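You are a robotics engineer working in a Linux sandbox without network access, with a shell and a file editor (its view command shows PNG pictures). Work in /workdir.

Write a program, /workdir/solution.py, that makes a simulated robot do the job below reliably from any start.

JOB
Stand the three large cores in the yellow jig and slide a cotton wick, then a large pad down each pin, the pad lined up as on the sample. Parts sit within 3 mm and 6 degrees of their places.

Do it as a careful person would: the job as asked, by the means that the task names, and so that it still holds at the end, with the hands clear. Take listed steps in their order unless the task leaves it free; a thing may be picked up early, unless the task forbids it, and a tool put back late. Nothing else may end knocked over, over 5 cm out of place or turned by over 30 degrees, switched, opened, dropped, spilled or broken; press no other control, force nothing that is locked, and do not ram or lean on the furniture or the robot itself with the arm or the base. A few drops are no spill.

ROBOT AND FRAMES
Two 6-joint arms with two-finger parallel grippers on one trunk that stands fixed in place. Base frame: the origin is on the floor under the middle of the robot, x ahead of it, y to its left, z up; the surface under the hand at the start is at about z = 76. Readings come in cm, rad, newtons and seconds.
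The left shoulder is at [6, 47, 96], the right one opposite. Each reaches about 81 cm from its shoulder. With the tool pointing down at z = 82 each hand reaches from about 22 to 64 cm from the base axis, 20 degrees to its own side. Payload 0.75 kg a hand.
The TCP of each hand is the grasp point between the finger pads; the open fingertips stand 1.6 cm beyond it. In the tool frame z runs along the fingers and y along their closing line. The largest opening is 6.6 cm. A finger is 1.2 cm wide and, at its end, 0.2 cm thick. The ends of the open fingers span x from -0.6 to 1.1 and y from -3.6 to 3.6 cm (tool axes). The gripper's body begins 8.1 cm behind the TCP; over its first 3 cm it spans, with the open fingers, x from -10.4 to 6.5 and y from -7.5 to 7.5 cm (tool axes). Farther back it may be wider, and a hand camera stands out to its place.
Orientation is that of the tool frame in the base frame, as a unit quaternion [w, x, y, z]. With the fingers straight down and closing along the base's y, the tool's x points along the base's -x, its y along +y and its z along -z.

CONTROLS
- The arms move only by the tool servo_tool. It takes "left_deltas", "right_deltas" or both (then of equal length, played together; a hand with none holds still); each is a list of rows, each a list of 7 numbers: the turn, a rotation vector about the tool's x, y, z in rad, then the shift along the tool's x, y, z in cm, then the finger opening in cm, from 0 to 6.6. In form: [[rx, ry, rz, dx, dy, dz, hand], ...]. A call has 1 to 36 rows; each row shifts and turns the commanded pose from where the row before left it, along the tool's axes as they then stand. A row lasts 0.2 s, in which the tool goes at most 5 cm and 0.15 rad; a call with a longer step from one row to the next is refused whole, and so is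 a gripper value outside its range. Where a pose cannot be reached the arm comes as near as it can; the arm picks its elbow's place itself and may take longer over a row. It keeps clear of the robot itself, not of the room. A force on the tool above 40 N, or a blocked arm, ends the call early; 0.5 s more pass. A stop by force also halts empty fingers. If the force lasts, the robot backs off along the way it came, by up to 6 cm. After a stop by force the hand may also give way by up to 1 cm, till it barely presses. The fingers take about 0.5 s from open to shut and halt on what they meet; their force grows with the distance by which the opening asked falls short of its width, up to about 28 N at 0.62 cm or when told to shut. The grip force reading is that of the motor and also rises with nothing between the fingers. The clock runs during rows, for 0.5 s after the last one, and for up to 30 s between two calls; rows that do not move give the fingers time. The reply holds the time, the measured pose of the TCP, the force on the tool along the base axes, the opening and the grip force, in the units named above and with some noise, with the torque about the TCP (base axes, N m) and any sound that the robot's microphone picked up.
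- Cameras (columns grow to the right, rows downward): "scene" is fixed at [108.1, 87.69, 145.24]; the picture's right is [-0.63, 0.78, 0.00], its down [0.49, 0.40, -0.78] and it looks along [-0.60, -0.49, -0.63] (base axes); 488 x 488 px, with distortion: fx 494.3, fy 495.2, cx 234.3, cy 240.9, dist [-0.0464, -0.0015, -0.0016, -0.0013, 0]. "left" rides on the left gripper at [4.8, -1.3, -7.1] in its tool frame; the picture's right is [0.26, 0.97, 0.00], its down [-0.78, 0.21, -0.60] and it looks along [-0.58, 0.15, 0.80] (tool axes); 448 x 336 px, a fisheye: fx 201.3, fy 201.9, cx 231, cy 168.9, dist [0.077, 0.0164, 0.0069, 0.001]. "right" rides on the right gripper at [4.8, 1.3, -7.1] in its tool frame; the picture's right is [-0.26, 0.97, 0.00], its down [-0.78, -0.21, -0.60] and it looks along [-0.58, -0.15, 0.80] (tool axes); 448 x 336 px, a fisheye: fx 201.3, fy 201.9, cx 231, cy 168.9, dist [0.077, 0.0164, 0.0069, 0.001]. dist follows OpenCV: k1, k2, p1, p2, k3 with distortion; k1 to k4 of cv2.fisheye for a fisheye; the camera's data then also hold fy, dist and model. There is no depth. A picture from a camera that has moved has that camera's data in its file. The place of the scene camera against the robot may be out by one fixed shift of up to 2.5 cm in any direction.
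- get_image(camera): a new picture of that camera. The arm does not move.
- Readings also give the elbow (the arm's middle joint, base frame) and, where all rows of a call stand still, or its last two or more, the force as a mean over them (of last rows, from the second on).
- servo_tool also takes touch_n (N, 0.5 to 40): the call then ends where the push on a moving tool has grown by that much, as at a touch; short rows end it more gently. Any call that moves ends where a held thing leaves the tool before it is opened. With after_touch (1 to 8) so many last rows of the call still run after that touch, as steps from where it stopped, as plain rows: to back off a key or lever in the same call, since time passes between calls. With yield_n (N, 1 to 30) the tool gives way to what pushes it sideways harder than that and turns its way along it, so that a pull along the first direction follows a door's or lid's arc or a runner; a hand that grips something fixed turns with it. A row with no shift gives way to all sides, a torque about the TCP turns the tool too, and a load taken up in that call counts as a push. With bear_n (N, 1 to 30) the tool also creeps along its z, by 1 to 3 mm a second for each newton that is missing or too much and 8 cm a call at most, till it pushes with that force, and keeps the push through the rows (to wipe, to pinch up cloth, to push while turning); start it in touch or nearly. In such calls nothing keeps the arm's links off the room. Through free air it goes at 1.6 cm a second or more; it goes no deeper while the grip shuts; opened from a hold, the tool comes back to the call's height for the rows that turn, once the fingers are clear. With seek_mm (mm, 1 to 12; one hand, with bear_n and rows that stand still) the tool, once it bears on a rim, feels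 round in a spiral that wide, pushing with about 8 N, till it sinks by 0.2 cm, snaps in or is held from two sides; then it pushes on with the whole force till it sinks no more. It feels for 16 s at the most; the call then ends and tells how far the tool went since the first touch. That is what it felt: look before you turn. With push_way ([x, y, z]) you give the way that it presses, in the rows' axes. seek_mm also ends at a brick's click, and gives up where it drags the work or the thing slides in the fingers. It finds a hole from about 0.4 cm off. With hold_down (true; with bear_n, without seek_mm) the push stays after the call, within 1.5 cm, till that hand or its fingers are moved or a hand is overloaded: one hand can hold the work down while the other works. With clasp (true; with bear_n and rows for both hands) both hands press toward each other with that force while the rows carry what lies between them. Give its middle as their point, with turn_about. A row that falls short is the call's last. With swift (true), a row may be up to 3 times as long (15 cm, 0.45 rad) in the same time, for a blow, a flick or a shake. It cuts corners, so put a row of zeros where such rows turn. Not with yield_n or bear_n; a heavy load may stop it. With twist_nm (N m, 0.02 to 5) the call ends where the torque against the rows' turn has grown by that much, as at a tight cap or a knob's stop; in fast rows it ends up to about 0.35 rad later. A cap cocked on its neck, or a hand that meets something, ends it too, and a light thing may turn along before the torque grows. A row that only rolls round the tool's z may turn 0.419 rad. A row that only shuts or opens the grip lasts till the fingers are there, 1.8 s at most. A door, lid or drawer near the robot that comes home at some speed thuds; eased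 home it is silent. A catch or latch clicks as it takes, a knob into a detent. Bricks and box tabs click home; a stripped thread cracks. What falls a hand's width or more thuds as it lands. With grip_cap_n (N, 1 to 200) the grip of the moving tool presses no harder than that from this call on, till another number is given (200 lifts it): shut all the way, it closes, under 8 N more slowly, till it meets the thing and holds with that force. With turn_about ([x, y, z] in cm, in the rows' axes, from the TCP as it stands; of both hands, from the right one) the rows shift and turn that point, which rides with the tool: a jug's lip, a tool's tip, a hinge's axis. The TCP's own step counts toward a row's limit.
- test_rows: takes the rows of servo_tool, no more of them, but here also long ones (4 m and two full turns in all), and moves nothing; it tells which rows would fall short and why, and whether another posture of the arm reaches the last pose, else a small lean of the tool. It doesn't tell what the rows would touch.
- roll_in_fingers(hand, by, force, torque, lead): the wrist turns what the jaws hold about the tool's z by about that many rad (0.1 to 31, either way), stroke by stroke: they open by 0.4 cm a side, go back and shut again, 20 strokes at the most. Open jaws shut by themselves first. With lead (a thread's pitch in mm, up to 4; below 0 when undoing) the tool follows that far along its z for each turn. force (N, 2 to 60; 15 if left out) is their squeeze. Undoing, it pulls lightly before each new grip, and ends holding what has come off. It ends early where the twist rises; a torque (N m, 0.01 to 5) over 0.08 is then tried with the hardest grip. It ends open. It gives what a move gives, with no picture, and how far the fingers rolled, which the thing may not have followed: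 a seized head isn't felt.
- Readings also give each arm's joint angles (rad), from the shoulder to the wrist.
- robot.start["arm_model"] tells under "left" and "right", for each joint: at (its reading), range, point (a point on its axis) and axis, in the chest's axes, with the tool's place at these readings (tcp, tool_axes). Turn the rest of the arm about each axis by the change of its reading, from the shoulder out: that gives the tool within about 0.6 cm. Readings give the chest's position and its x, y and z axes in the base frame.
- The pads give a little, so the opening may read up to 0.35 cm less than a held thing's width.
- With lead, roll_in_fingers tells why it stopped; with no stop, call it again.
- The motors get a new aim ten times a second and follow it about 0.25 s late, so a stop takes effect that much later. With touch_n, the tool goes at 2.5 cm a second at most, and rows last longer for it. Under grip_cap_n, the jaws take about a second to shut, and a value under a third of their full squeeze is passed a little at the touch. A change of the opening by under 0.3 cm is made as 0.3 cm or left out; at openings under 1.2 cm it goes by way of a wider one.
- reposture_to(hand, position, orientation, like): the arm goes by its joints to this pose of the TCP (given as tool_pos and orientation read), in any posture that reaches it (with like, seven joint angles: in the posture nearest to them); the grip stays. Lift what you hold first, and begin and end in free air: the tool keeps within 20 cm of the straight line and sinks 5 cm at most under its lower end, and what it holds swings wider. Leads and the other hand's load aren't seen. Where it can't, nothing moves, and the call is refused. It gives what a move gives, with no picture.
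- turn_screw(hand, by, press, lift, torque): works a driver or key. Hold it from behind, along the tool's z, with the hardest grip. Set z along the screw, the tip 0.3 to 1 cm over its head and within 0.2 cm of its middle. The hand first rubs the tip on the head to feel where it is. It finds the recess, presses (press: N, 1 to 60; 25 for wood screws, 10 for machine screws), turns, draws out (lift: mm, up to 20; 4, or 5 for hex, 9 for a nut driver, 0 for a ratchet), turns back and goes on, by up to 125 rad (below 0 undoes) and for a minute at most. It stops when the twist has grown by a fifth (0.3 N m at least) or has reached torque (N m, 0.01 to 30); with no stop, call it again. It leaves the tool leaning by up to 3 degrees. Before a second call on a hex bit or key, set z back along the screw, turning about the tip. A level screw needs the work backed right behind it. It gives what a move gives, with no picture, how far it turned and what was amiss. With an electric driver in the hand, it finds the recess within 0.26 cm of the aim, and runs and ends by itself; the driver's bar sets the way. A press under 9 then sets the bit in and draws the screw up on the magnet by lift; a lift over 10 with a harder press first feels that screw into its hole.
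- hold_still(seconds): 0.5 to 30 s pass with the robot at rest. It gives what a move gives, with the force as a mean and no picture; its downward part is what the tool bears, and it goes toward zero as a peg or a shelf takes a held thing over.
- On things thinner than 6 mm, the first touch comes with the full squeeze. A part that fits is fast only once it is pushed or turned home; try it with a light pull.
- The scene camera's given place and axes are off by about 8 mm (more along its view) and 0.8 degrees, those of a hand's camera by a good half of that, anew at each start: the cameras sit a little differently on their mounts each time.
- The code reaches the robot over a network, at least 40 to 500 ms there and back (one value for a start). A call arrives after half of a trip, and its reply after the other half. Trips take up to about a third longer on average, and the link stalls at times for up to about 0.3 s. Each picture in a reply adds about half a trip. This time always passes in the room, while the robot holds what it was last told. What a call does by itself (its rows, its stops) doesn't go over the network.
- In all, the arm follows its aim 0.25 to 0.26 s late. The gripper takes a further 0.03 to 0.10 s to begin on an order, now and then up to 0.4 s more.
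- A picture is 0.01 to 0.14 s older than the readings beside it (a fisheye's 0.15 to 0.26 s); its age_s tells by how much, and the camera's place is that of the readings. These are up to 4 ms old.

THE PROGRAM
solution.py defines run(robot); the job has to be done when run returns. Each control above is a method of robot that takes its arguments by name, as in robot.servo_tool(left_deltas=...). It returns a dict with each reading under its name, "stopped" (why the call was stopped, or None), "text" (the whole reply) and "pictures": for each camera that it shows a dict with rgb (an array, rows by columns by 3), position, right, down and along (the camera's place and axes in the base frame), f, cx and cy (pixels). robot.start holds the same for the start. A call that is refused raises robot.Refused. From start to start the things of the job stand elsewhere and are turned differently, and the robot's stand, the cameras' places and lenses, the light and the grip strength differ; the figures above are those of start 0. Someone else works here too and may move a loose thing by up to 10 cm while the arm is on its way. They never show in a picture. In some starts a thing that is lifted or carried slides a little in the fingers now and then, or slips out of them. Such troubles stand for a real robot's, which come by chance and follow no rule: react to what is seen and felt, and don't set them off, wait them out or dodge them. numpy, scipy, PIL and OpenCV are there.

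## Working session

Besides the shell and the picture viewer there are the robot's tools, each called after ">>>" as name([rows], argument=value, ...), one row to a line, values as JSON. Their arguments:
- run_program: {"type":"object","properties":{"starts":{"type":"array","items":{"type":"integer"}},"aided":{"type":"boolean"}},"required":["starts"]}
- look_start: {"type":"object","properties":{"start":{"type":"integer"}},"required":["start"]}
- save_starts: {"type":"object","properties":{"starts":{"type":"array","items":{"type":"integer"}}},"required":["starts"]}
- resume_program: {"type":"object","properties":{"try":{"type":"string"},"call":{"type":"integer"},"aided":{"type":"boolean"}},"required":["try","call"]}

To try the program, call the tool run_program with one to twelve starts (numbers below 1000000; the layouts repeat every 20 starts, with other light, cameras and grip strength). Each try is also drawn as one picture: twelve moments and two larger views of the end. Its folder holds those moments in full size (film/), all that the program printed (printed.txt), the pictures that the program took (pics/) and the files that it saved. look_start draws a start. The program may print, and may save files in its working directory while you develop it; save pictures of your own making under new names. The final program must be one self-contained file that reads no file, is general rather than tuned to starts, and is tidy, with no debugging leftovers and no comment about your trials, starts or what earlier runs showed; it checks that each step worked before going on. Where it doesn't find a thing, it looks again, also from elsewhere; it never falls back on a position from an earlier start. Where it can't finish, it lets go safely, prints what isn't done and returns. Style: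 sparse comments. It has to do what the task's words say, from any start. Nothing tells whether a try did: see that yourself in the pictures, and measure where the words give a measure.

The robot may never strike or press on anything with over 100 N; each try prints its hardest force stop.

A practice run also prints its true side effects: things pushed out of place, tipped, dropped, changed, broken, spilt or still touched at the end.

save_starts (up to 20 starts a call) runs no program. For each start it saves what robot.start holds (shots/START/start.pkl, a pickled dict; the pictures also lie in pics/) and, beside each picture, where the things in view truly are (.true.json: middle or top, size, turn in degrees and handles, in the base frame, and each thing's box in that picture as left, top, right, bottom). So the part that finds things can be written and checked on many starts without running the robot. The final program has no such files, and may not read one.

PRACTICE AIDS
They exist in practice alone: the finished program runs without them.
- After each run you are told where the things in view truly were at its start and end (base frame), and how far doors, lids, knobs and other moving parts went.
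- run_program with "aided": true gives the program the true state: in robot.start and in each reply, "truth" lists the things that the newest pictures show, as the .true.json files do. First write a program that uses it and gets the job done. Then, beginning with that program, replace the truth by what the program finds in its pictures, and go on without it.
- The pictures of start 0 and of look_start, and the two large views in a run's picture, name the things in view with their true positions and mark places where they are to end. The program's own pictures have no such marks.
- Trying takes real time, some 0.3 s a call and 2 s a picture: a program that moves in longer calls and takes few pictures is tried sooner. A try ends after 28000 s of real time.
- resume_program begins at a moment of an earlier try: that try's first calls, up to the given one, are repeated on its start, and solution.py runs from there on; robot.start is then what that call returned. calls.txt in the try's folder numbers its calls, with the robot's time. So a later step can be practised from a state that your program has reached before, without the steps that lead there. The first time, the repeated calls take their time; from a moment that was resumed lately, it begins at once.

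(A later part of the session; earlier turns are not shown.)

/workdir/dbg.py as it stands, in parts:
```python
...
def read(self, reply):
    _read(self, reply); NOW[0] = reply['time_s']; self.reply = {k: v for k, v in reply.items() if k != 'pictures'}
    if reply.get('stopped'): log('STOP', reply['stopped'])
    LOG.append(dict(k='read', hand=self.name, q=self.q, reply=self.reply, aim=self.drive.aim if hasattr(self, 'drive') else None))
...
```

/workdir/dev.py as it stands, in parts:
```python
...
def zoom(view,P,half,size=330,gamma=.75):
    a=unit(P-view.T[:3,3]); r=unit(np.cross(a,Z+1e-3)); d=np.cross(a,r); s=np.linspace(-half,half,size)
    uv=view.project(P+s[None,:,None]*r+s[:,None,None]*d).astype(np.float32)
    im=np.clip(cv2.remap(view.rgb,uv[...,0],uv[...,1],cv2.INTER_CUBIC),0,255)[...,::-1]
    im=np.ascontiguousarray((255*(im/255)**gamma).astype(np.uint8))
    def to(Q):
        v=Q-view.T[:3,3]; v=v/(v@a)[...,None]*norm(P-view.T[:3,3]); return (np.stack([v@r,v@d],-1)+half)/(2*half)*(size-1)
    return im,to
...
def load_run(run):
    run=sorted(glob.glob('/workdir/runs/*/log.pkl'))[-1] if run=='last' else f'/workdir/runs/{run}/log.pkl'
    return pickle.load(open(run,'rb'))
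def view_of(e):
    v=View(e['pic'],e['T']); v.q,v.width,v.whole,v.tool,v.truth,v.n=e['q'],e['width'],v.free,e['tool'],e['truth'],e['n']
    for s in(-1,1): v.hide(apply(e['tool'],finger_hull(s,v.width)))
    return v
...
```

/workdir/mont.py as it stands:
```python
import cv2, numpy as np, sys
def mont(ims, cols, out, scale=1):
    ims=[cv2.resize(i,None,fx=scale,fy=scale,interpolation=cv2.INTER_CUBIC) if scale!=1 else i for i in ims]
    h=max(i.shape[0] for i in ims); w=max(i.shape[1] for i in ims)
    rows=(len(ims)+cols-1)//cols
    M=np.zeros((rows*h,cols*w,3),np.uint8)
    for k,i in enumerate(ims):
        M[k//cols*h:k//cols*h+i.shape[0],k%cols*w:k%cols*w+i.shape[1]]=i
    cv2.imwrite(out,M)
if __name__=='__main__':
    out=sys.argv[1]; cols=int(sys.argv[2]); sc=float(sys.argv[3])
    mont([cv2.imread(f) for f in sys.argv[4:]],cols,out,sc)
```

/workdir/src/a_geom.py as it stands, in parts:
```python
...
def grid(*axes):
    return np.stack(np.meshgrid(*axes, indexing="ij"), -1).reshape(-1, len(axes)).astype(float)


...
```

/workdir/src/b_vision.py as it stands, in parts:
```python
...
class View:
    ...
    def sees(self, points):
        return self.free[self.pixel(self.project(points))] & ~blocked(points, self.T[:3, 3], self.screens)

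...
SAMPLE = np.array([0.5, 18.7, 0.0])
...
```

>>> run_program(starts=[20,22,25,26,27,29,31,32,33,35,37,39], aided=true)

```text
start 20: the program ran to its end; ended at 777 s after 316 calls; force stops 0; side effects: none; picture: runs/024_start20/film.png
truly, at the start (base frame, cm): large core middle [41.8, 23.7, 77.3], turned 79.0 degrees; cotton wick middle [43.0, -2.9, 77.8], turned -90.0 degrees; large pad middle [36.9, -2.2, 77.2], turned 14.0 degrees; large core middle [44.8, 16.7, 77.3], turned 91.0 degrees; cotton wick middle [43.0, -6.5, 77.8], turned -90.0 degrees; large pad middle [39.3, -18.3, 77.2], turned -23.0 degrees; large core middle [43.4, 8.5, 77.3], turned 95.0 degrees; cotton wick middle [43.0, -10.1, 77.8], turned -90.0 degrees; large pad middle [34.9, 6.8, 77.2], turned 95.0 degrees; bench scale tare button middle [62.4, 16.5, 77.9], slid to -0.0 (shut 0.0, open 0.2); vaporiser core middle [65.8, 41.3, 77.2], turned -86.0 degrees; bench scale middle [71.0, 22.0, 76.9], turned -90.0 degrees; vaporiser core middle [67.5, 45.9, 77.2], turned 78.0 degrees; vaporiser core middle [65.6, 50.3, 77.2], turned 82.0 degrees; batch card middle [66.0, 2.0, 76.1], turned -86.0 degrees; vaporiser core middle [66.3, 55.1, 77.2], turned 97.0 degrees
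truly, at the end (base frame, cm): large core middle [53.5, -2.0, 81.2], turned 90.0 degrees; cotton wick middle [53.6, 4.5, 83.1], turned -118.0 degrees; large pad middle [53.6, -8.6, 83.0], turned 90.0 degrees; large core middle [53.5, -8.6, 81.2], turned 90.0 degrees; cotton wick middle [53.5, -2.0, 83.1], turned -20.0 degrees; large pad middle [53.5, -2.0, 83.0], turned 90.0 degrees; large core middle [53.5, 4.6, 81.2], turned 90.0 degrees; large pad middle [53.5, 4.5, 83.0], turned -91.0 degrees; vaporiser core middle [67.5, 45.9, 77.2], turned 78.0 degrees; vaporiser core middle [66.3, 55.1, 77.2], turned 97.0 degrees; vaporiser core middle [65.8, 41.3, 77.2], turned -86.0 degrees; vaporiser core middle [65.6, 50.3, 77.2], turned 82.0 degrees
truly, parts that move: bench scale tare button slides from 0 (shut) to 2 (open) mm: -0 at the start, -0 to -0 on the way, -0 at the end
Done: each of the three cores stands in the jig with its wick and its pad.

start 22: the program ran to its end; ended at 952 s after 416 calls; force stops 0; side effects: none; picture: runs/024_start22/film.png
truly, at the start (base frame, cm): large core middle [35.4, 17.0, 77.3], turned 73.0 degrees; cotton wick middle [33.0, -12.9, 77.8], turned -90.0 degrees; large pad middle [31.9, -7.9, 77.2], turned -154.0 degrees; large core middle [31.6, 7.3, 77.3], turned 86.0 degrees; cotton wick middle [33.0, -16.5, 77.8], turned -90.0 degrees; large pad middle [51.1, -28.0, 77.2], turned -40.0 degrees; large core middle [34.2, -1.2, 77.3], turned 99.0 degrees; cotton wick middle [33.0, -20.1, 77.8], turned -90.0 degrees; large pad middle [27.1, -28.9, 77.2], turned 51.0 degrees; bench scale tare button middle [52.4, 6.5, 77.9], slid to -0.0 (shut 0.0, open 0.2); bench scale middle [61.0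, 12.0, 76.9], turned -90.0 degrees; batch card middle [56.0, -8.0, 76.1], turned -86.0 degrees; vaporiser core middle [55.7, 31.3, 77.2], turned -86.0 degrees; vaporiser core middle [57.5, 35.9, 77.2], turned 78.0 degrees; rubber stamp middle [68.0, -8.0, 79.9], turned -90.0 degrees; sponge middle [68.0, -34.0, 77.6]
truly, at the end (base frame, cm): large core middle [43.5, -5.4, 81.2], turned 90.0 degrees; cotton wick middle [43.5, -5.4, 83.1], turned 18.0 degrees; large pad middle [43.5, -12.1, 83.0], turned 90.0 degrees; large core middle [43.5, -12.0, 81.2], turned 90.0 degrees; cotton wick middle [43.5, -12.1, 83.1], turned 0.0 degrees; large pad middle [43.5, -5.4, 83.0], turned 90.0 degrees; large core middle [43.5, -18.6, 81.2], turned 90.0 degrees; cotton wick middle [43.5, -18.6, 83.1], turned 47.0 degrees; large pad middle [43.5, -18.6, 83.0], turned 91.0 degrees; vaporiser core middle [56.3, 45.1, 77.2], turned 97.0 degrees; vaporiser core middle [57.5, 35.9, 77.2], turned 78.0 degrees; vaporiser core middle [55.5, 40.3, 77.2], turned 82.0 degrees; vaporiser core middle [55.7, 31.3, 77.2], turned -86.0 degrees; core tray middle [63.5, 38.5, 78.1], turned -90.0 degrees; finished core middle [65.9, 44.1, 77.3], turned 104.0 degrees; finished core middle [66.7, 38.2, 77.3], turned 81.0 degrees
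truly, parts that move: bench scale tare button slides from 0 (shut) to 2 (open) mm: -0 at the start, -0 to -0 on the way, -0 at the end
Setback: the right arm stopped in row 11 (right hand): the held thing left the tool; the commanded pose is now the measured one.
Done: each of the three cores stands in the jig with its wick and its pad.

start 25: the program ran to its end; ended at 1032 s after 415 calls; force stops 0; side effects: none; picture: runs/024_start25/film.png
truly, at the start (base frame, cm): large core middle [36.6, 39.4, 77.3], turned 116.0 degrees; cotton wick middle [33.0, 7.1, 77.8], turned -90.0 degrees; large pad middle [27.6, -7.7, 77.2], turned 76.0 degrees; large core middle [31.0, 26.1, 77.3], turned 80.0 degrees; cotton wick middle [33.0, 3.5, 77.8], turned -90.0 degrees; large pad middle [27.5, -17.2, 77.2], turned 121.0 degrees; large core middle [34.1, 17.8, 77.3], turned 76.0 degrees; cotton wick middle [33.0, -0.1, 77.8], turned -90.0 degrees; large pad middle [38.2, -13.5, 77.2], turned 177.0 degrees; bench scale tare button middle [52.4, 26.5, 77.9], slid to -0.0 (shut 0.0, open 0.2); bench scale middle [61.0, 32.0, 76.9], turned -90.0 degrees; batch card middle [56.0, 12.0, 76.1], turned -86.0 degrees; vaporiser core middle [55.8, 51.3, 77.2], turned -86.0 degrees; vaporiser core middle [57.5, 55.9, 77.2], turned 78.0 degrees; rubber stamp middle [68.0, 12.0, 79.9], turned -90.0 degrees; sponge middle [68.0, -14.0, 77.6]
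truly, at the end (base frame, cm): large core middle [43.5, 8.0, 81.2], turned 90.0 degrees; cotton wick middle [43.5, 14.5, 83.1], turned -3.0 degrees; large pad middle [43.5, 14.5, 83.0], turned 87.0 degrees; large core middle [43.5, 1.4, 81.2], turned 90.0 degrees; cotton wick middle [43.5, 8.0, 83.1], turned 132.0 degrees; large pad middle [43.5, 8.0, 83.0], turned 88.0 degrees; large core middle [43.5, 14.5, 81.2], turned 90.0 degrees; large pad middle [43.5, 1.5, 83.0], turned -91.0 degrees; bench scale tare button middle [52.4, 26.5, 77.9], slid to -0.0 (shut 0.0, open 0.2); vaporiser core middle [55.8, 51.3, 77.2], turned -86.0 degrees; vaporiser core middle [57.5, 55.9, 77.2], turned 78.0 degrees; bench scale middle [61.0, 32.0, 76.9], turned -90.0 degrees; vaporiser core middle [55.6, 60.3, 77.2], turned 82.0 degrees; vaporiser core middle [56.3, 65.1, 77.2], turned 97.0 degrees; core tray middle [63.5, 58.5, 78.1], turned -90.0 degrees; finished core middle [66.7, 58.2, 77.3], turned 81.0 degrees
truly, parts that move: bench scale tare button slides from 0 (shut) to 2 (open) mm: -0 at the start, -0 to -0 on the way, -0 at the end
Setback: the pad has left the fingers.
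Setback: a pad has shifted on its pin.
Done: each of the three cores stands in the jig with its wick and its pad.

start 26: the program ran to its end; ended at 833 s after 387 calls; force stops 0; side effects: none; picture: runs/024_start26/film.png
truly, at the start (base frame, cm): large core middle [38.6, 26.3, 77.3], turned 87.0 degrees; cotton wick middle [33.0, -2.9, 77.8], turned -90.0 degrees; large pad middle [35.7, -22.3, 77.2], turned 74.0 degrees; large core middle [30.9, 18.3, 77.3], turned 76.0 degrees; cotton wick middle [33.0, -6.5, 77.8], turned -90.0 degrees; large pad middle [27.4, -1.0, 77.2], turned 69.0 degrees; large core middle [32.6, 6.8, 77.3], turned 84.0 degrees; cotton wick middle [33.0, -10.1, 77.8], turned -90.0 degrees; large pad middle [58.3, -21.8, 77.2], turned -92.0 degrees; bench scale tare button middle [52.4, 16.5, 77.9], slid to -0.0 (shut 0.0, open 0.2); batch card middle [56.0, 2.0, 76.1], turned -86.0 degrees; bench scale middle [61.0, 22.0, 76.9], turned -90.0 degrees; rubber stamp middle [68.0, 2.0, 79.9], turned -90.0 degrees; ink pad middle [68.5, -10.0, 76.8], turned -90.0 degrees
truly, at the end (base frame, cm): large core middle [43.5, -2.0, 81.2], turned -90.0 degrees; cotton wick middle [43.5, 4.6, 83.1], turned -43.0 degrees; large pad middle [43.5, -8.5, 83.0], turned 88.0 degrees; large core middle [43.5, -8.6, 81.2], turned 90.0 degrees; large pad middle [43.5, -2.0, 83.0], turned 93.0 degrees; large core middle [43.5, 4.6, 81.2], turned 90.0 degrees; large pad middle [43.5, 4.7, 83.0], turned -90.0 degrees; vaporiser core middle [57.5, 45.9, 77.2], turned 78.0 degrees; vaporiser core middle [55.8, 41.3, 77.2], turned -86.0 degrees; vaporiser core middle [56.3, 55.1, 77.2], turned 97.0 degrees; vaporiser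 core middle [55.6, 50.3, 77.2], turned 82.0 degrees; core tray middle [63.5, 48.5, 78.1], turned -90.0 degrees; bench scale tare button middle [52.4, 16.5, 77.9], slid to -0.0 (shut 0.0, open 0.2); finished core middle [66.7, 48.2, 77.3], turned 81.0 degrees; finished core middle [65.9, 54.1, 77.3], turned 104.0 degrees; bench scale middle [61.0, 22.0, 76.9], turned -90.0 degrees
truly, parts that move: bench scale tare button slides from 0 (shut) to 2 (open) mm: -0 at the start, -0 to -0 on the way, -0 at the end
Setback: the left arm stopped in row 5 (left hand): the held thing left the tool; the commanded pose is now the measured one.
Done: each of the three cores stands in the jig with its wick and its pad.

start 27: the program ran to its end; ended at 712 s after 350 calls; force stops 0; side effects: none; picture: runs/024_start27/film.png
truly, at the start (base frame, cm): large core middle [36.6, 19.1, 77.3], turned 116.0 degrees; cotton wick middle [38.0, -7.9, 77.8], turned -90.0 degrees; large pad middle [31.8, -6.4, 77.2], turned -147.0 degrees; large core middle [34.8, 9.9, 77.3], turned 79.0 degrees; cotton wick middle [38.0, -11.5, 77.8], turned -90.0 degrees; large pad middle [41.6, -21.2, 77.2], turned 33.0 degrees; large core middle [38.6, 0.6, 77.3], turned 95.0 degrees; cotton wick middle [38.0, -15.1, 77.8], turned -90.0 degrees; large pad middle [50.0, -20.9, 77.2], turned 2.0 degrees; bench scale tare button middle [57.4, 11.5, 77.9], slid to -0.0 (shut 0.0, open 0.2); batch card middle [61.0, -3.0, 76.1], turned -86.0 degrees
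truly, at the end (base frame, cm): large core middle [48.5, -0.4, 81.2], turned 90.0 degrees; cotton wick middle [48.5, -0.4, 83.1], turned 0.0 degrees; large pad middle [48.5, -13.6, 83.0], turned -91.0 degrees; large core middle [48.5, -7.0, 81.2], turned 91.0 degrees; large pad middle [48.5, -0.4, 83.0], turned 90.0 degrees; large core middle [48.5, -13.6, 81.2], turned 90.0 degrees; large pad middle [48.5, -7.0, 83.0], turned 91.0 degrees; vaporiser core middle [61.3, 50.1, 77.2], turned 97.0 degrees; vaporiser core middle [62.5, 40.9, 77.2], turned 78.0 degrees; vaporiser core middle [60.5, 45.3, 77.2], turned 82.0 degrees; vaporiser core middle [60.7, 36.3, 77.2], turned -86.0 degrees; core tray middle [68.5, 43.5, 78.1], turned -90.0 degrees
truly, parts that move: bench scale tare button slides from 0 (shut) to 2 (open) mm: -0 at the start, -0 to -0 on the way, -0 at the end
Setback: a core is not where it was.
Done: each of the three cores stands in the jig with its wick and its pad.

start 29: the program ran to its end; ended at 1153 s after 473 calls; force stops 0; side effects: none; picture: runs/024_start29/film.png
truly, at the start (base frame, cm): large core middle [48.4, 31.6, 77.3], turned 126.0 degrees; cotton wick middle [38.0, 2.1, 77.8], turned -90.0 degrees; large pad middle [37.3, -20.3, 77.2], turned 35.0 degrees; large core middle [40.9, 22.1, 77.3], turned 85.0 degrees; cotton wick middle [38.0, -1.5, 77.8], turned -90.0 degrees; large pad middle [40.6, -13.2, 77.2], turned -39.0 degrees; large core middle [37.6, 7.1, 77.3], turned 99.0 degrees; cotton wick middle [38.0, -5.1, 77.8], turned -90.0 degrees; large pad middle [49.9, -13.7, 77.2], turned -91.0 degrees; bench scale tare button middle [57.4, 21.5, 77.9], slid to -0.0 (shut 0.0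, open 0.2); batch card middle [61.0, 7.0, 76.1], turned -86.0 degrees; bench scale middle [66.0, 27.0, 76.9], turned -90.0 degrees
truly, at the end (base frame, cm): large core middle [48.5, 9.6, 81.2], turned 90.0 degrees; cotton wick middle [48.5, -3.5, 83.1], turned -87.0 degrees; large pad middle [48.5, 3.1, 83.0], turned 91.0 degrees; large core middle [48.5, 3.0, 81.2], turned 90.0 degrees; cotton wick middle [48.5, 9.6, 83.1], turned -1.0 degrees; large pad middle [48.5, 9.6, 83.0], turned -90.0 degrees; large core middle [48.5, -3.6, 81.2], turned 90.0 degrees; cotton wick middle [48.5, 3.1, 83.1], turned -90.0 degrees; large pad middle [48.5, -3.6, 83.0], turned -89.0 degrees; vaporiser core middle [62.5, 50.9, 77.2], turned 78.0 degrees; vaporiser core middle [60.7, 46.3, 77.2], turned -86.0 degrees; vaporiser core middle [60.5, 55.3, 77.2], turned 82.0 degrees; vaporiser core middle [61.3, 60.1, 77.2], turned 97.0 degrees; bench scale tare button middle [57.4, 21.5, 77.9], slid to -0.0 (shut 0.0, open 0.2)
truly, parts that move: bench scale tare button slides from 0 (shut) to 2 (open) mm: -0 at the start, -0 to -0 on the way, -0 at the end
Setback: the core cannot be fitted as it is held.
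Setback: the right arm stopped in row 5 (right hand): the held thing left the tool; the commanded pose is now the measured one.
Setback: the right arm stopped in row 4 (right hand): the held thing left the tool; the commanded pose is now the measured one.
Setback: the right arm stopped in row 4 (right hand): the held thing left the tool; the commanded pose is now the measured one.
Done: each of the three cores stands in the jig with its wick and its pad.

start 31: the program ran to its end; ended at 865 s after 409 calls; force stops 0; side effects: none; picture: runs/024_start31/film.png
truly, at the start (base frame, cm): large core middle [46.3, 34.0, 77.3], turned 87.0 degrees; cotton wick middle [38.0, 2.1, 77.8], turned -90.0 degrees; large pad middle [42.6, -11.3, 77.2], turned -177.0 degrees; large core middle [38.7, 25.2, 77.3], turned 62.0 degrees; cotton wick middle [38.0, -1.5, 77.8], turned -90.0 degrees; large pad middle [43.3, -17.7, 77.2], turned 106.0 degrees; large core middle [34.6, 15.5, 77.3], turned 83.0 degrees; cotton wick middle [38.0, -5.1, 77.8], turned -90.0 degrees; large pad middle [32.3, -2.0, 77.2], turned -69.0 degrees; batch card middle [61.0, 7.0, 76.1], turned -86.0 degrees; bench scale tare button middle [57.4, 21.5, 77.9], slid to -0.0 (shut 0.0, open 0.2); ink pad middle [73.5, -5.0, 76.8], turned -90.0 degrees
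truly, at the end (base frame, cm): large core middle [48.5, 9.6, 81.2], turned 90.0 degrees; cotton wick middle [48.5, 9.6, 83.1], turned 177.0 degrees; large pad middle [48.5, -3.6, 83.0], turned -90.0 degrees; large core middle [48.5, -3.6, 81.2], turned 90.0 degrees; large pad middle [48.5, 3.1, 83.0], turned 89.0 degrees; large core middle [48.5, 3.0, 81.2], turned 90.0 degrees; large pad middle [48.5, 9.6, 83.0], turned 88.0 degrees; vaporiser core middle [62.5, 50.9, 77.2], turned 78.0 degrees; vaporiser core middle [60.7, 46.3, 77.2], turned -86.0 degrees; bench scale tare button middle [57.4, 21.5, 77.9], slid to -0.0 (shut 0.0, open 0.2); vaporiser core middle [60.5, 55.3, 77.2], turned 82.0 degrees; vaporiser core middle [61.3, 60.1, 77.2], turned 97.0 degrees
truly, parts that move: bench scale tare button slides from 0 (shut) to 2 (open) mm: -0 at the start, -0 to -0 on the way, -0 at the end
Setback: a core is not where it was.
Setback: the fingers did not shut squarely on a pad.
Setback: a pad does not sit right yet.
Done: each of the three cores stands in the jig with its wick and its pad.

start 32: the program ran to its end; ended at 808 s after 374 calls; force stops 0; side effects: none; picture: runs/024_start32/film.png
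truly, at the start (base frame, cm): large core middle [35.3, 27.1, 77.3], turned 97.0 degrees; cotton wick middle [33.0, -2.9, 77.8], turned -90.0 degrees; large pad middle [27.7, -19.4, 77.2], turned 15.0 degrees; large core middle [33.6, 20.1, 77.3], turned 91.0 degrees; cotton wick middle [33.0, -6.5, 77.8], turned -90.0 degrees; large pad middle [38.4, -24.2, 77.2], turned -157.0 degrees; large core middle [33.4, 4.4, 77.3], turned 95.0 degrees; cotton wick middle [33.0, -10.1, 77.8], turned -90.0 degrees; large pad middle [50.5, -22.2, 77.2], turned 51.0 degrees; batch card middle [56.0, 2.0, 76.1], turned -86.0 degrees; sponge middle [68.0, -24.0, 77.6]; ink pad middle [68.5, -10.0, 76.8], turned -90.0 degrees; bench scale tare button middle [52.4, 16.5, 77.9], slid to -0.0 (shut 0.0, open 0.2); rubber stamp middle [68.0, 2.0, 79.9], turned -90.0 degrees
truly, at the end (base frame, cm): large core middle [43.5, 4.6, 81.2], turned 89.0 degrees; cotton wick middle [43.5, 4.6, 83.1], turned -3.0 degrees; large pad middle [43.6, 4.6, 83.0], turned 91.0 degrees; large core middle [43.5, -2.0, 81.2], turned 90.0 degrees; cotton wick middle [43.5, -1.9, 83.1], turned -67.0 degrees; large pad middle [43.5, -1.9, 83.0], turned -88.0 degrees; large core middle [43.5, -8.6, 81.2], turned 90.0 degrees; large pad middle [43.6, -8.6, 83.0], turned -89.0 degrees; vaporiser core middle [57.5, 45.9, 77.2], turned 78.0 degrees; vaporiser core middle [55.8, 41.3, 77.2], turned -86.0 degrees; vaporiser core middle [56.3, 55.1, 77.2], turned 97.0 degrees; vaporiser core middle [55.6, 50.3, 77.2], turned 82.0 degrees; core tray middle [63.5, 48.5, 78.1], turned -90.0 degrees; finished core middle [66.7, 48.2, 77.3], turned 81.0 degrees; finished core middle [65.9, 54.1, 77.3], turned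 104.0 degrees; bench scale tare button middle [52.4, 16.5, 77.9], slid to -0.0 (shut 0.0, open 0.2)
truly, parts that move: bench scale tare button slides from 0 (shut) to 2 (open) mm: -0 at the start, -0 to -0 on the way, -0 at the end
Setback: a pad has shifted on its pin.
Done: each of the three cores stands in the jig with its wick and its pad.

start 33: the program ran to its end; ended at 845 s after 388 calls; force stops 0; side effects: none; picture: runs/024_start33/film.png
truly, at the start (base frame, cm): large core middle [34.3, 32.7, 77.3], turned 105.0 degrees; cotton wick middle [33.0, 2.1, 77.8], turned -90.0 degrees; large pad middle [50.3, -12.0, 77.2], turned 175.0 degrees; large core middle [29.5, 22.4, 77.3], turned 82.0 degrees; cotton wick middle [33.0, -1.5, 77.8], turned -90.0 degrees; large pad middle [32.8, -20.6, 77.2], turned 158.0 degrees; large core middle [29.6, 13.2, 77.3], turned 99.0 degrees; cotton wick middle [33.0, -5.1, 77.8], turned -90.0 degrees; large pad middle [27.5, 5.4, 77.2], turned -139.0 degrees; bench scale tare button middle [52.4, 21.5, 77.9], slid to -0.0 (shut 0.0, open 0.2); batch card middle [56.0, 7.0, 76.1], turned -86.0 degrees; bench scale middle [61.0, 27.0, 76.9], turned -90.0 degrees; ink pad middle [68.5, -5.0, 76.8], turned -90.0 degrees; sponge middle [68.0, -19.0, 77.6]; rubber stamp middle [68.0, 7.0, 79.9], turned -90.0 degrees; vaporiser core middle [55.7, 46.3, 77.2], turned -86.0 degrees
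truly, at the end (base frame, cm): large core middle [43.5, 3.0, 81.2], turned 90.0 degrees; cotton wick middle [43.5, 9.5, 83.1], turned -2.0 degrees; large pad middle [43.4, -3.6, 83.0], turned -91.0 degrees; large core middle [43.5, -3.6, 81.2], turned 89.0 degrees; cotton wick middle [43.5, 3.0, 83.1], turned -152.0 degrees; large pad middle [43.5, 9.5, 83.0], turned -91.0 degrees; large core middle [43.5, 9.6, 81.2], turned 90.0 degrees; large pad middle [43.5, 3.0, 83.0], turned -90.0 degrees; vaporiser core middle [57.5, 50.9, 77.2], turned 78.0 degrees; vaporiser core middle [55.7, 46.3, 77.2], turned -86.0 degrees; vaporiser core middle [55.5, 55.3, 77.2], turned 82.0 degrees; vaporiser core middle [56.3, 60.1, 77.2], turned 97.0 degrees; bench scale tare button middle [52.4, 21.5, 77.9], slid to -0.0 (shut 0.0, open 0.2); core tray middle [63.5, 53.5, 78.1], turned -90.0 degrees; bench scale middle [61.0, 27.0, 76.9], turned -90.0 degrees; finished core middle [66.7, 53.2, 77.3], turned 81.0 degrees
truly, parts that move: bench scale tare button slides from 0 (shut) to 2 (open) mm: -0 at the start, -0 to -0 on the way, -0 at the end
Done: each of the three cores stands in the jig with its wick and its pad.

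start 35: the program ran to its end; ended at 934 s after 412 calls; force stops 0; side effects: none; picture: runs/024_start35/film.png
truly, at the start (base frame, cm): large core middle [41.7, 34.3, 77.3], turned 102.0 degrees; cotton wick middle [43.0, 7.1, 77.8], turned -90.0 degrees; large pad middle [37.2, -4.3, 77.2], turned -36.0 degrees; large core middle [45.8, 26.6, 77.3], turned 85.0 degrees; cotton wick middle [43.0, 3.5, 77.8], turned -90.0 degrees; large pad middle [60.6, -7.9, 77.2], turned -105.0 degrees; large core middle [43.8, 17.6, 77.3], turned 64.0 degrees; cotton wick middle [43.0, -0.1, 77.8], turned -90.0 degrees; large pad middle [55.0, -11.6, 77.2], turned -96.0 degrees; bench scale tare button middle [62.4, 26.5, 77.9], slid to -0.0 (shut 0.0, open 0.2); batch card middle [66.0, 12.0, 76.1], turned -86.0 degrees
truly, at the end (base frame, cm): large core middle [53.5, 14.6, 81.2], turned 90.0 degrees; large pad middle [53.5, 8.0, 83.0], turned -92.0 degrees; large core middle [53.5, 1.4, 81.2], turned 90.0 degrees; cotton wick middle [53.5, 14.5, 83.1], turned -2.0 degrees; large pad middle [53.5, 1.4, 83.0], turned -91.0 degrees; large core middle [53.5, 8.0, 81.2], turned 90.0 degrees; large pad middle [53.5, 14.5, 83.0], turned -92.0 degrees; bench scale tare button middle [62.4, 26.5, 77.9], slid to -0.0 (shut 0.0, open 0.2); vaporiser core middle [65.7, 51.3, 77.2], turned -86.0 degrees; vaporiser core middle [67.5, 55.9, 77.2], turned 78.0 degrees
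truly, parts that move: bench scale tare button slides from 0 (shut) to 2 (open) mm: -0 at the start, -0 to -0 on the way, -0 at the end
Done: each of the three cores stands in the jig with its wick and its pad.

start 37: the program ran to its end; ended at 980 s after 409 calls; force stops 0; side effects: none; picture: runs/024_start37/film.png
truly, at the start (base frame, cm): large core middle [53.1, 30.9, 77.3], turned 75.0 degrees; cotton wick middle [43.0, 2.1, 77.8], turned -90.0 degrees; large pad middle [38.2, -13.8, 77.2], turned -60.0 degrees; large core middle [40.5, 24.2, 77.3], turned 76.0 degrees; cotton wick middle [43.0, -1.5, 77.8], turned -90.0 degrees; large pad middle [41.8, -24.9, 77.2], turned 110.0 degrees; large core middle [43.8, 14.1, 77.3], turned 73.0 degrees; cotton wick middle [43.0, -5.1, 77.8], turned -90.0 degrees; large pad middle [45.4, -17.7, 77.2], turned 101.0 degrees
truly, at the end (base frame, cm): large core middle [53.5, 3.0, 81.2], turned 90.0 degrees; cotton wick middle [53.5, 3.0, 83.1], turned -48.0 degrees; large pad middle [53.6, 9.5, 83.0], turned -89.0 degrees; large core middle [53.5, -3.6, 81.2], turned 90.0 degrees; cotton wick middle [53.6, 9.5, 83.1], turned -113.0 degrees; large pad middle [53.5, -3.6, 83.0], turned 88.0 degrees; large core middle [53.5, 9.5, 81.2], turned 90.0 degrees; large pad middle [53.5, 3.0, 83.0], turned 88.0 degrees; vaporiser core middle [67.5, 50.9, 77.2], turned 78.0 degrees; vaporiser core middle [65.8, 46.3, 77.2], turned -86.0 degrees
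truly, parts that move: bench scale tare button slides from 0 (shut) to 2 (open) mm: -0 at the start, -0 to -0 on the way, -0 at the end
Done: each of the three cores stands in the jig with its wick and its pad.

start 39: the program ran to its end; ended at 906 s after 416 calls; force stops 0; side effects: none; picture: runs/024_start39/film.png
truly, at the start (base frame, cm): large core middle [50.2, 34.6, 77.3], turned 107.0 degrees; cotton wick middle [43.0, 2.1, 77.8], turned -90.0 degrees; large pad middle [46.8, 3.4, 77.2], turned -93.0 degrees; large core middle [40.2, 24.0, 77.3], turned 107.0 degrees; cotton wick middle [43.0, -1.5, 77.8], turned -90.0 degrees; large pad middle [47.2, -17.7, 77.2], turned 179.0 degrees; large core middle [43.8, 14.3, 77.3], turned 74.0 degrees; cotton wick middle [43.0, -5.1, 77.8], turned -90.0 degrees; large pad middle [37.7, -18.1, 77.2], turned 107.0 degrees; bench scale tare button middle [62.4, 21.5, 77.9], slid to -0.0 (shut 0.0, open 0.2)
truly, at the end (base frame, cm): large core middle [53.5, 9.6, 81.2], turned 90.0 degrees; cotton wick middle [53.5, 9.6, 83.1], turned -111.0 degrees; large pad middle [53.5, 9.6, 83.0], turned 89.0 degrees; large core middle [53.5, -3.6, 81.2], turned -90.0 degrees; large pad middle [53.5, -3.6, 83.0], turned -92.0 degrees; large core middle [53.5, 3.0, 81.2], turned 90.0 degrees; large pad middle [53.5, 3.0, 83.0], turned -89.0 degrees; vaporiser core middle [67.5, 50.9, 77.2], turned 78.0 degrees; vaporiser core middle [65.7, 46.3, 77.2], turned -86.0 degrees; bench scale tare button middle [62.4, 21.5, 77.9], slid to -0.0 (shut 0.0, open 0.2)
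truly, parts that move: bench scale tare button slides from 0 (shut) to 2 (open) mm: -0 at the start, -0 to -0 on the way, -0 at the end
Setback: the left arm stopped in row 6 (left hand): the held thing left the tool; the commanded pose is now the measured one.
Setback: a pad does not sit right yet.
Setback: a pad does not sit right yet.
Done: each of the three cores stands in the jig with its wick and its pad.
```

```bash
cd /workdir; export OMP_NUM_THREADS=1; cat > t.py <<'E'
exec(open('dev.py').read())
best={}
for run in ('024_start20','024_start26','024_start33'):
    L=load_run(run)
    for e in L:
        if e['k']!='pic': continue
        v=view_of(e)
        for name,P in (('sample',SAMPLE+5*Z),('card',np.array([12.5,4,0.1])),('jig',np.array([-1.9,0,1.6]))):
            if v.sees(P+grid((-2,2),(-3,3),(-1,1))).all():
                d=norm(v.T[:3,3]-P); key=(name,run)
                if name!='card' and (v.T[:3,3]-P)[0]>-0.5*d: continue
                if key not in best or d<best[key][0]: best[key]=(d,v,P)
ims=[zoom(v,P,6.5,400,1)[0] for k,(d,v,P) in sorted(best.items())]
print([(k,round(b[0])) for k,b in sorted(best.items())])
ims+=[ims[0]*0]*(9-len(ims))
cv2.imwrite('o.png',np.vstack([np.hstack(ims[i:i+3]) for i in (0,3,6)]))
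E
python3 t.py
```

```text
[(('card', '024_start20'), 22), (('card', '024_start26'), 22), (('card', '024_start33'), 22), (('jig', '024_start20'), 18), (('jig', '024_start26'), 14), (('jig', '024_start33'), 14), (('sample', '024_start20'), 16), (('sample', '024_start26'), 19), (('sample', '024_start33'), 19)]
```

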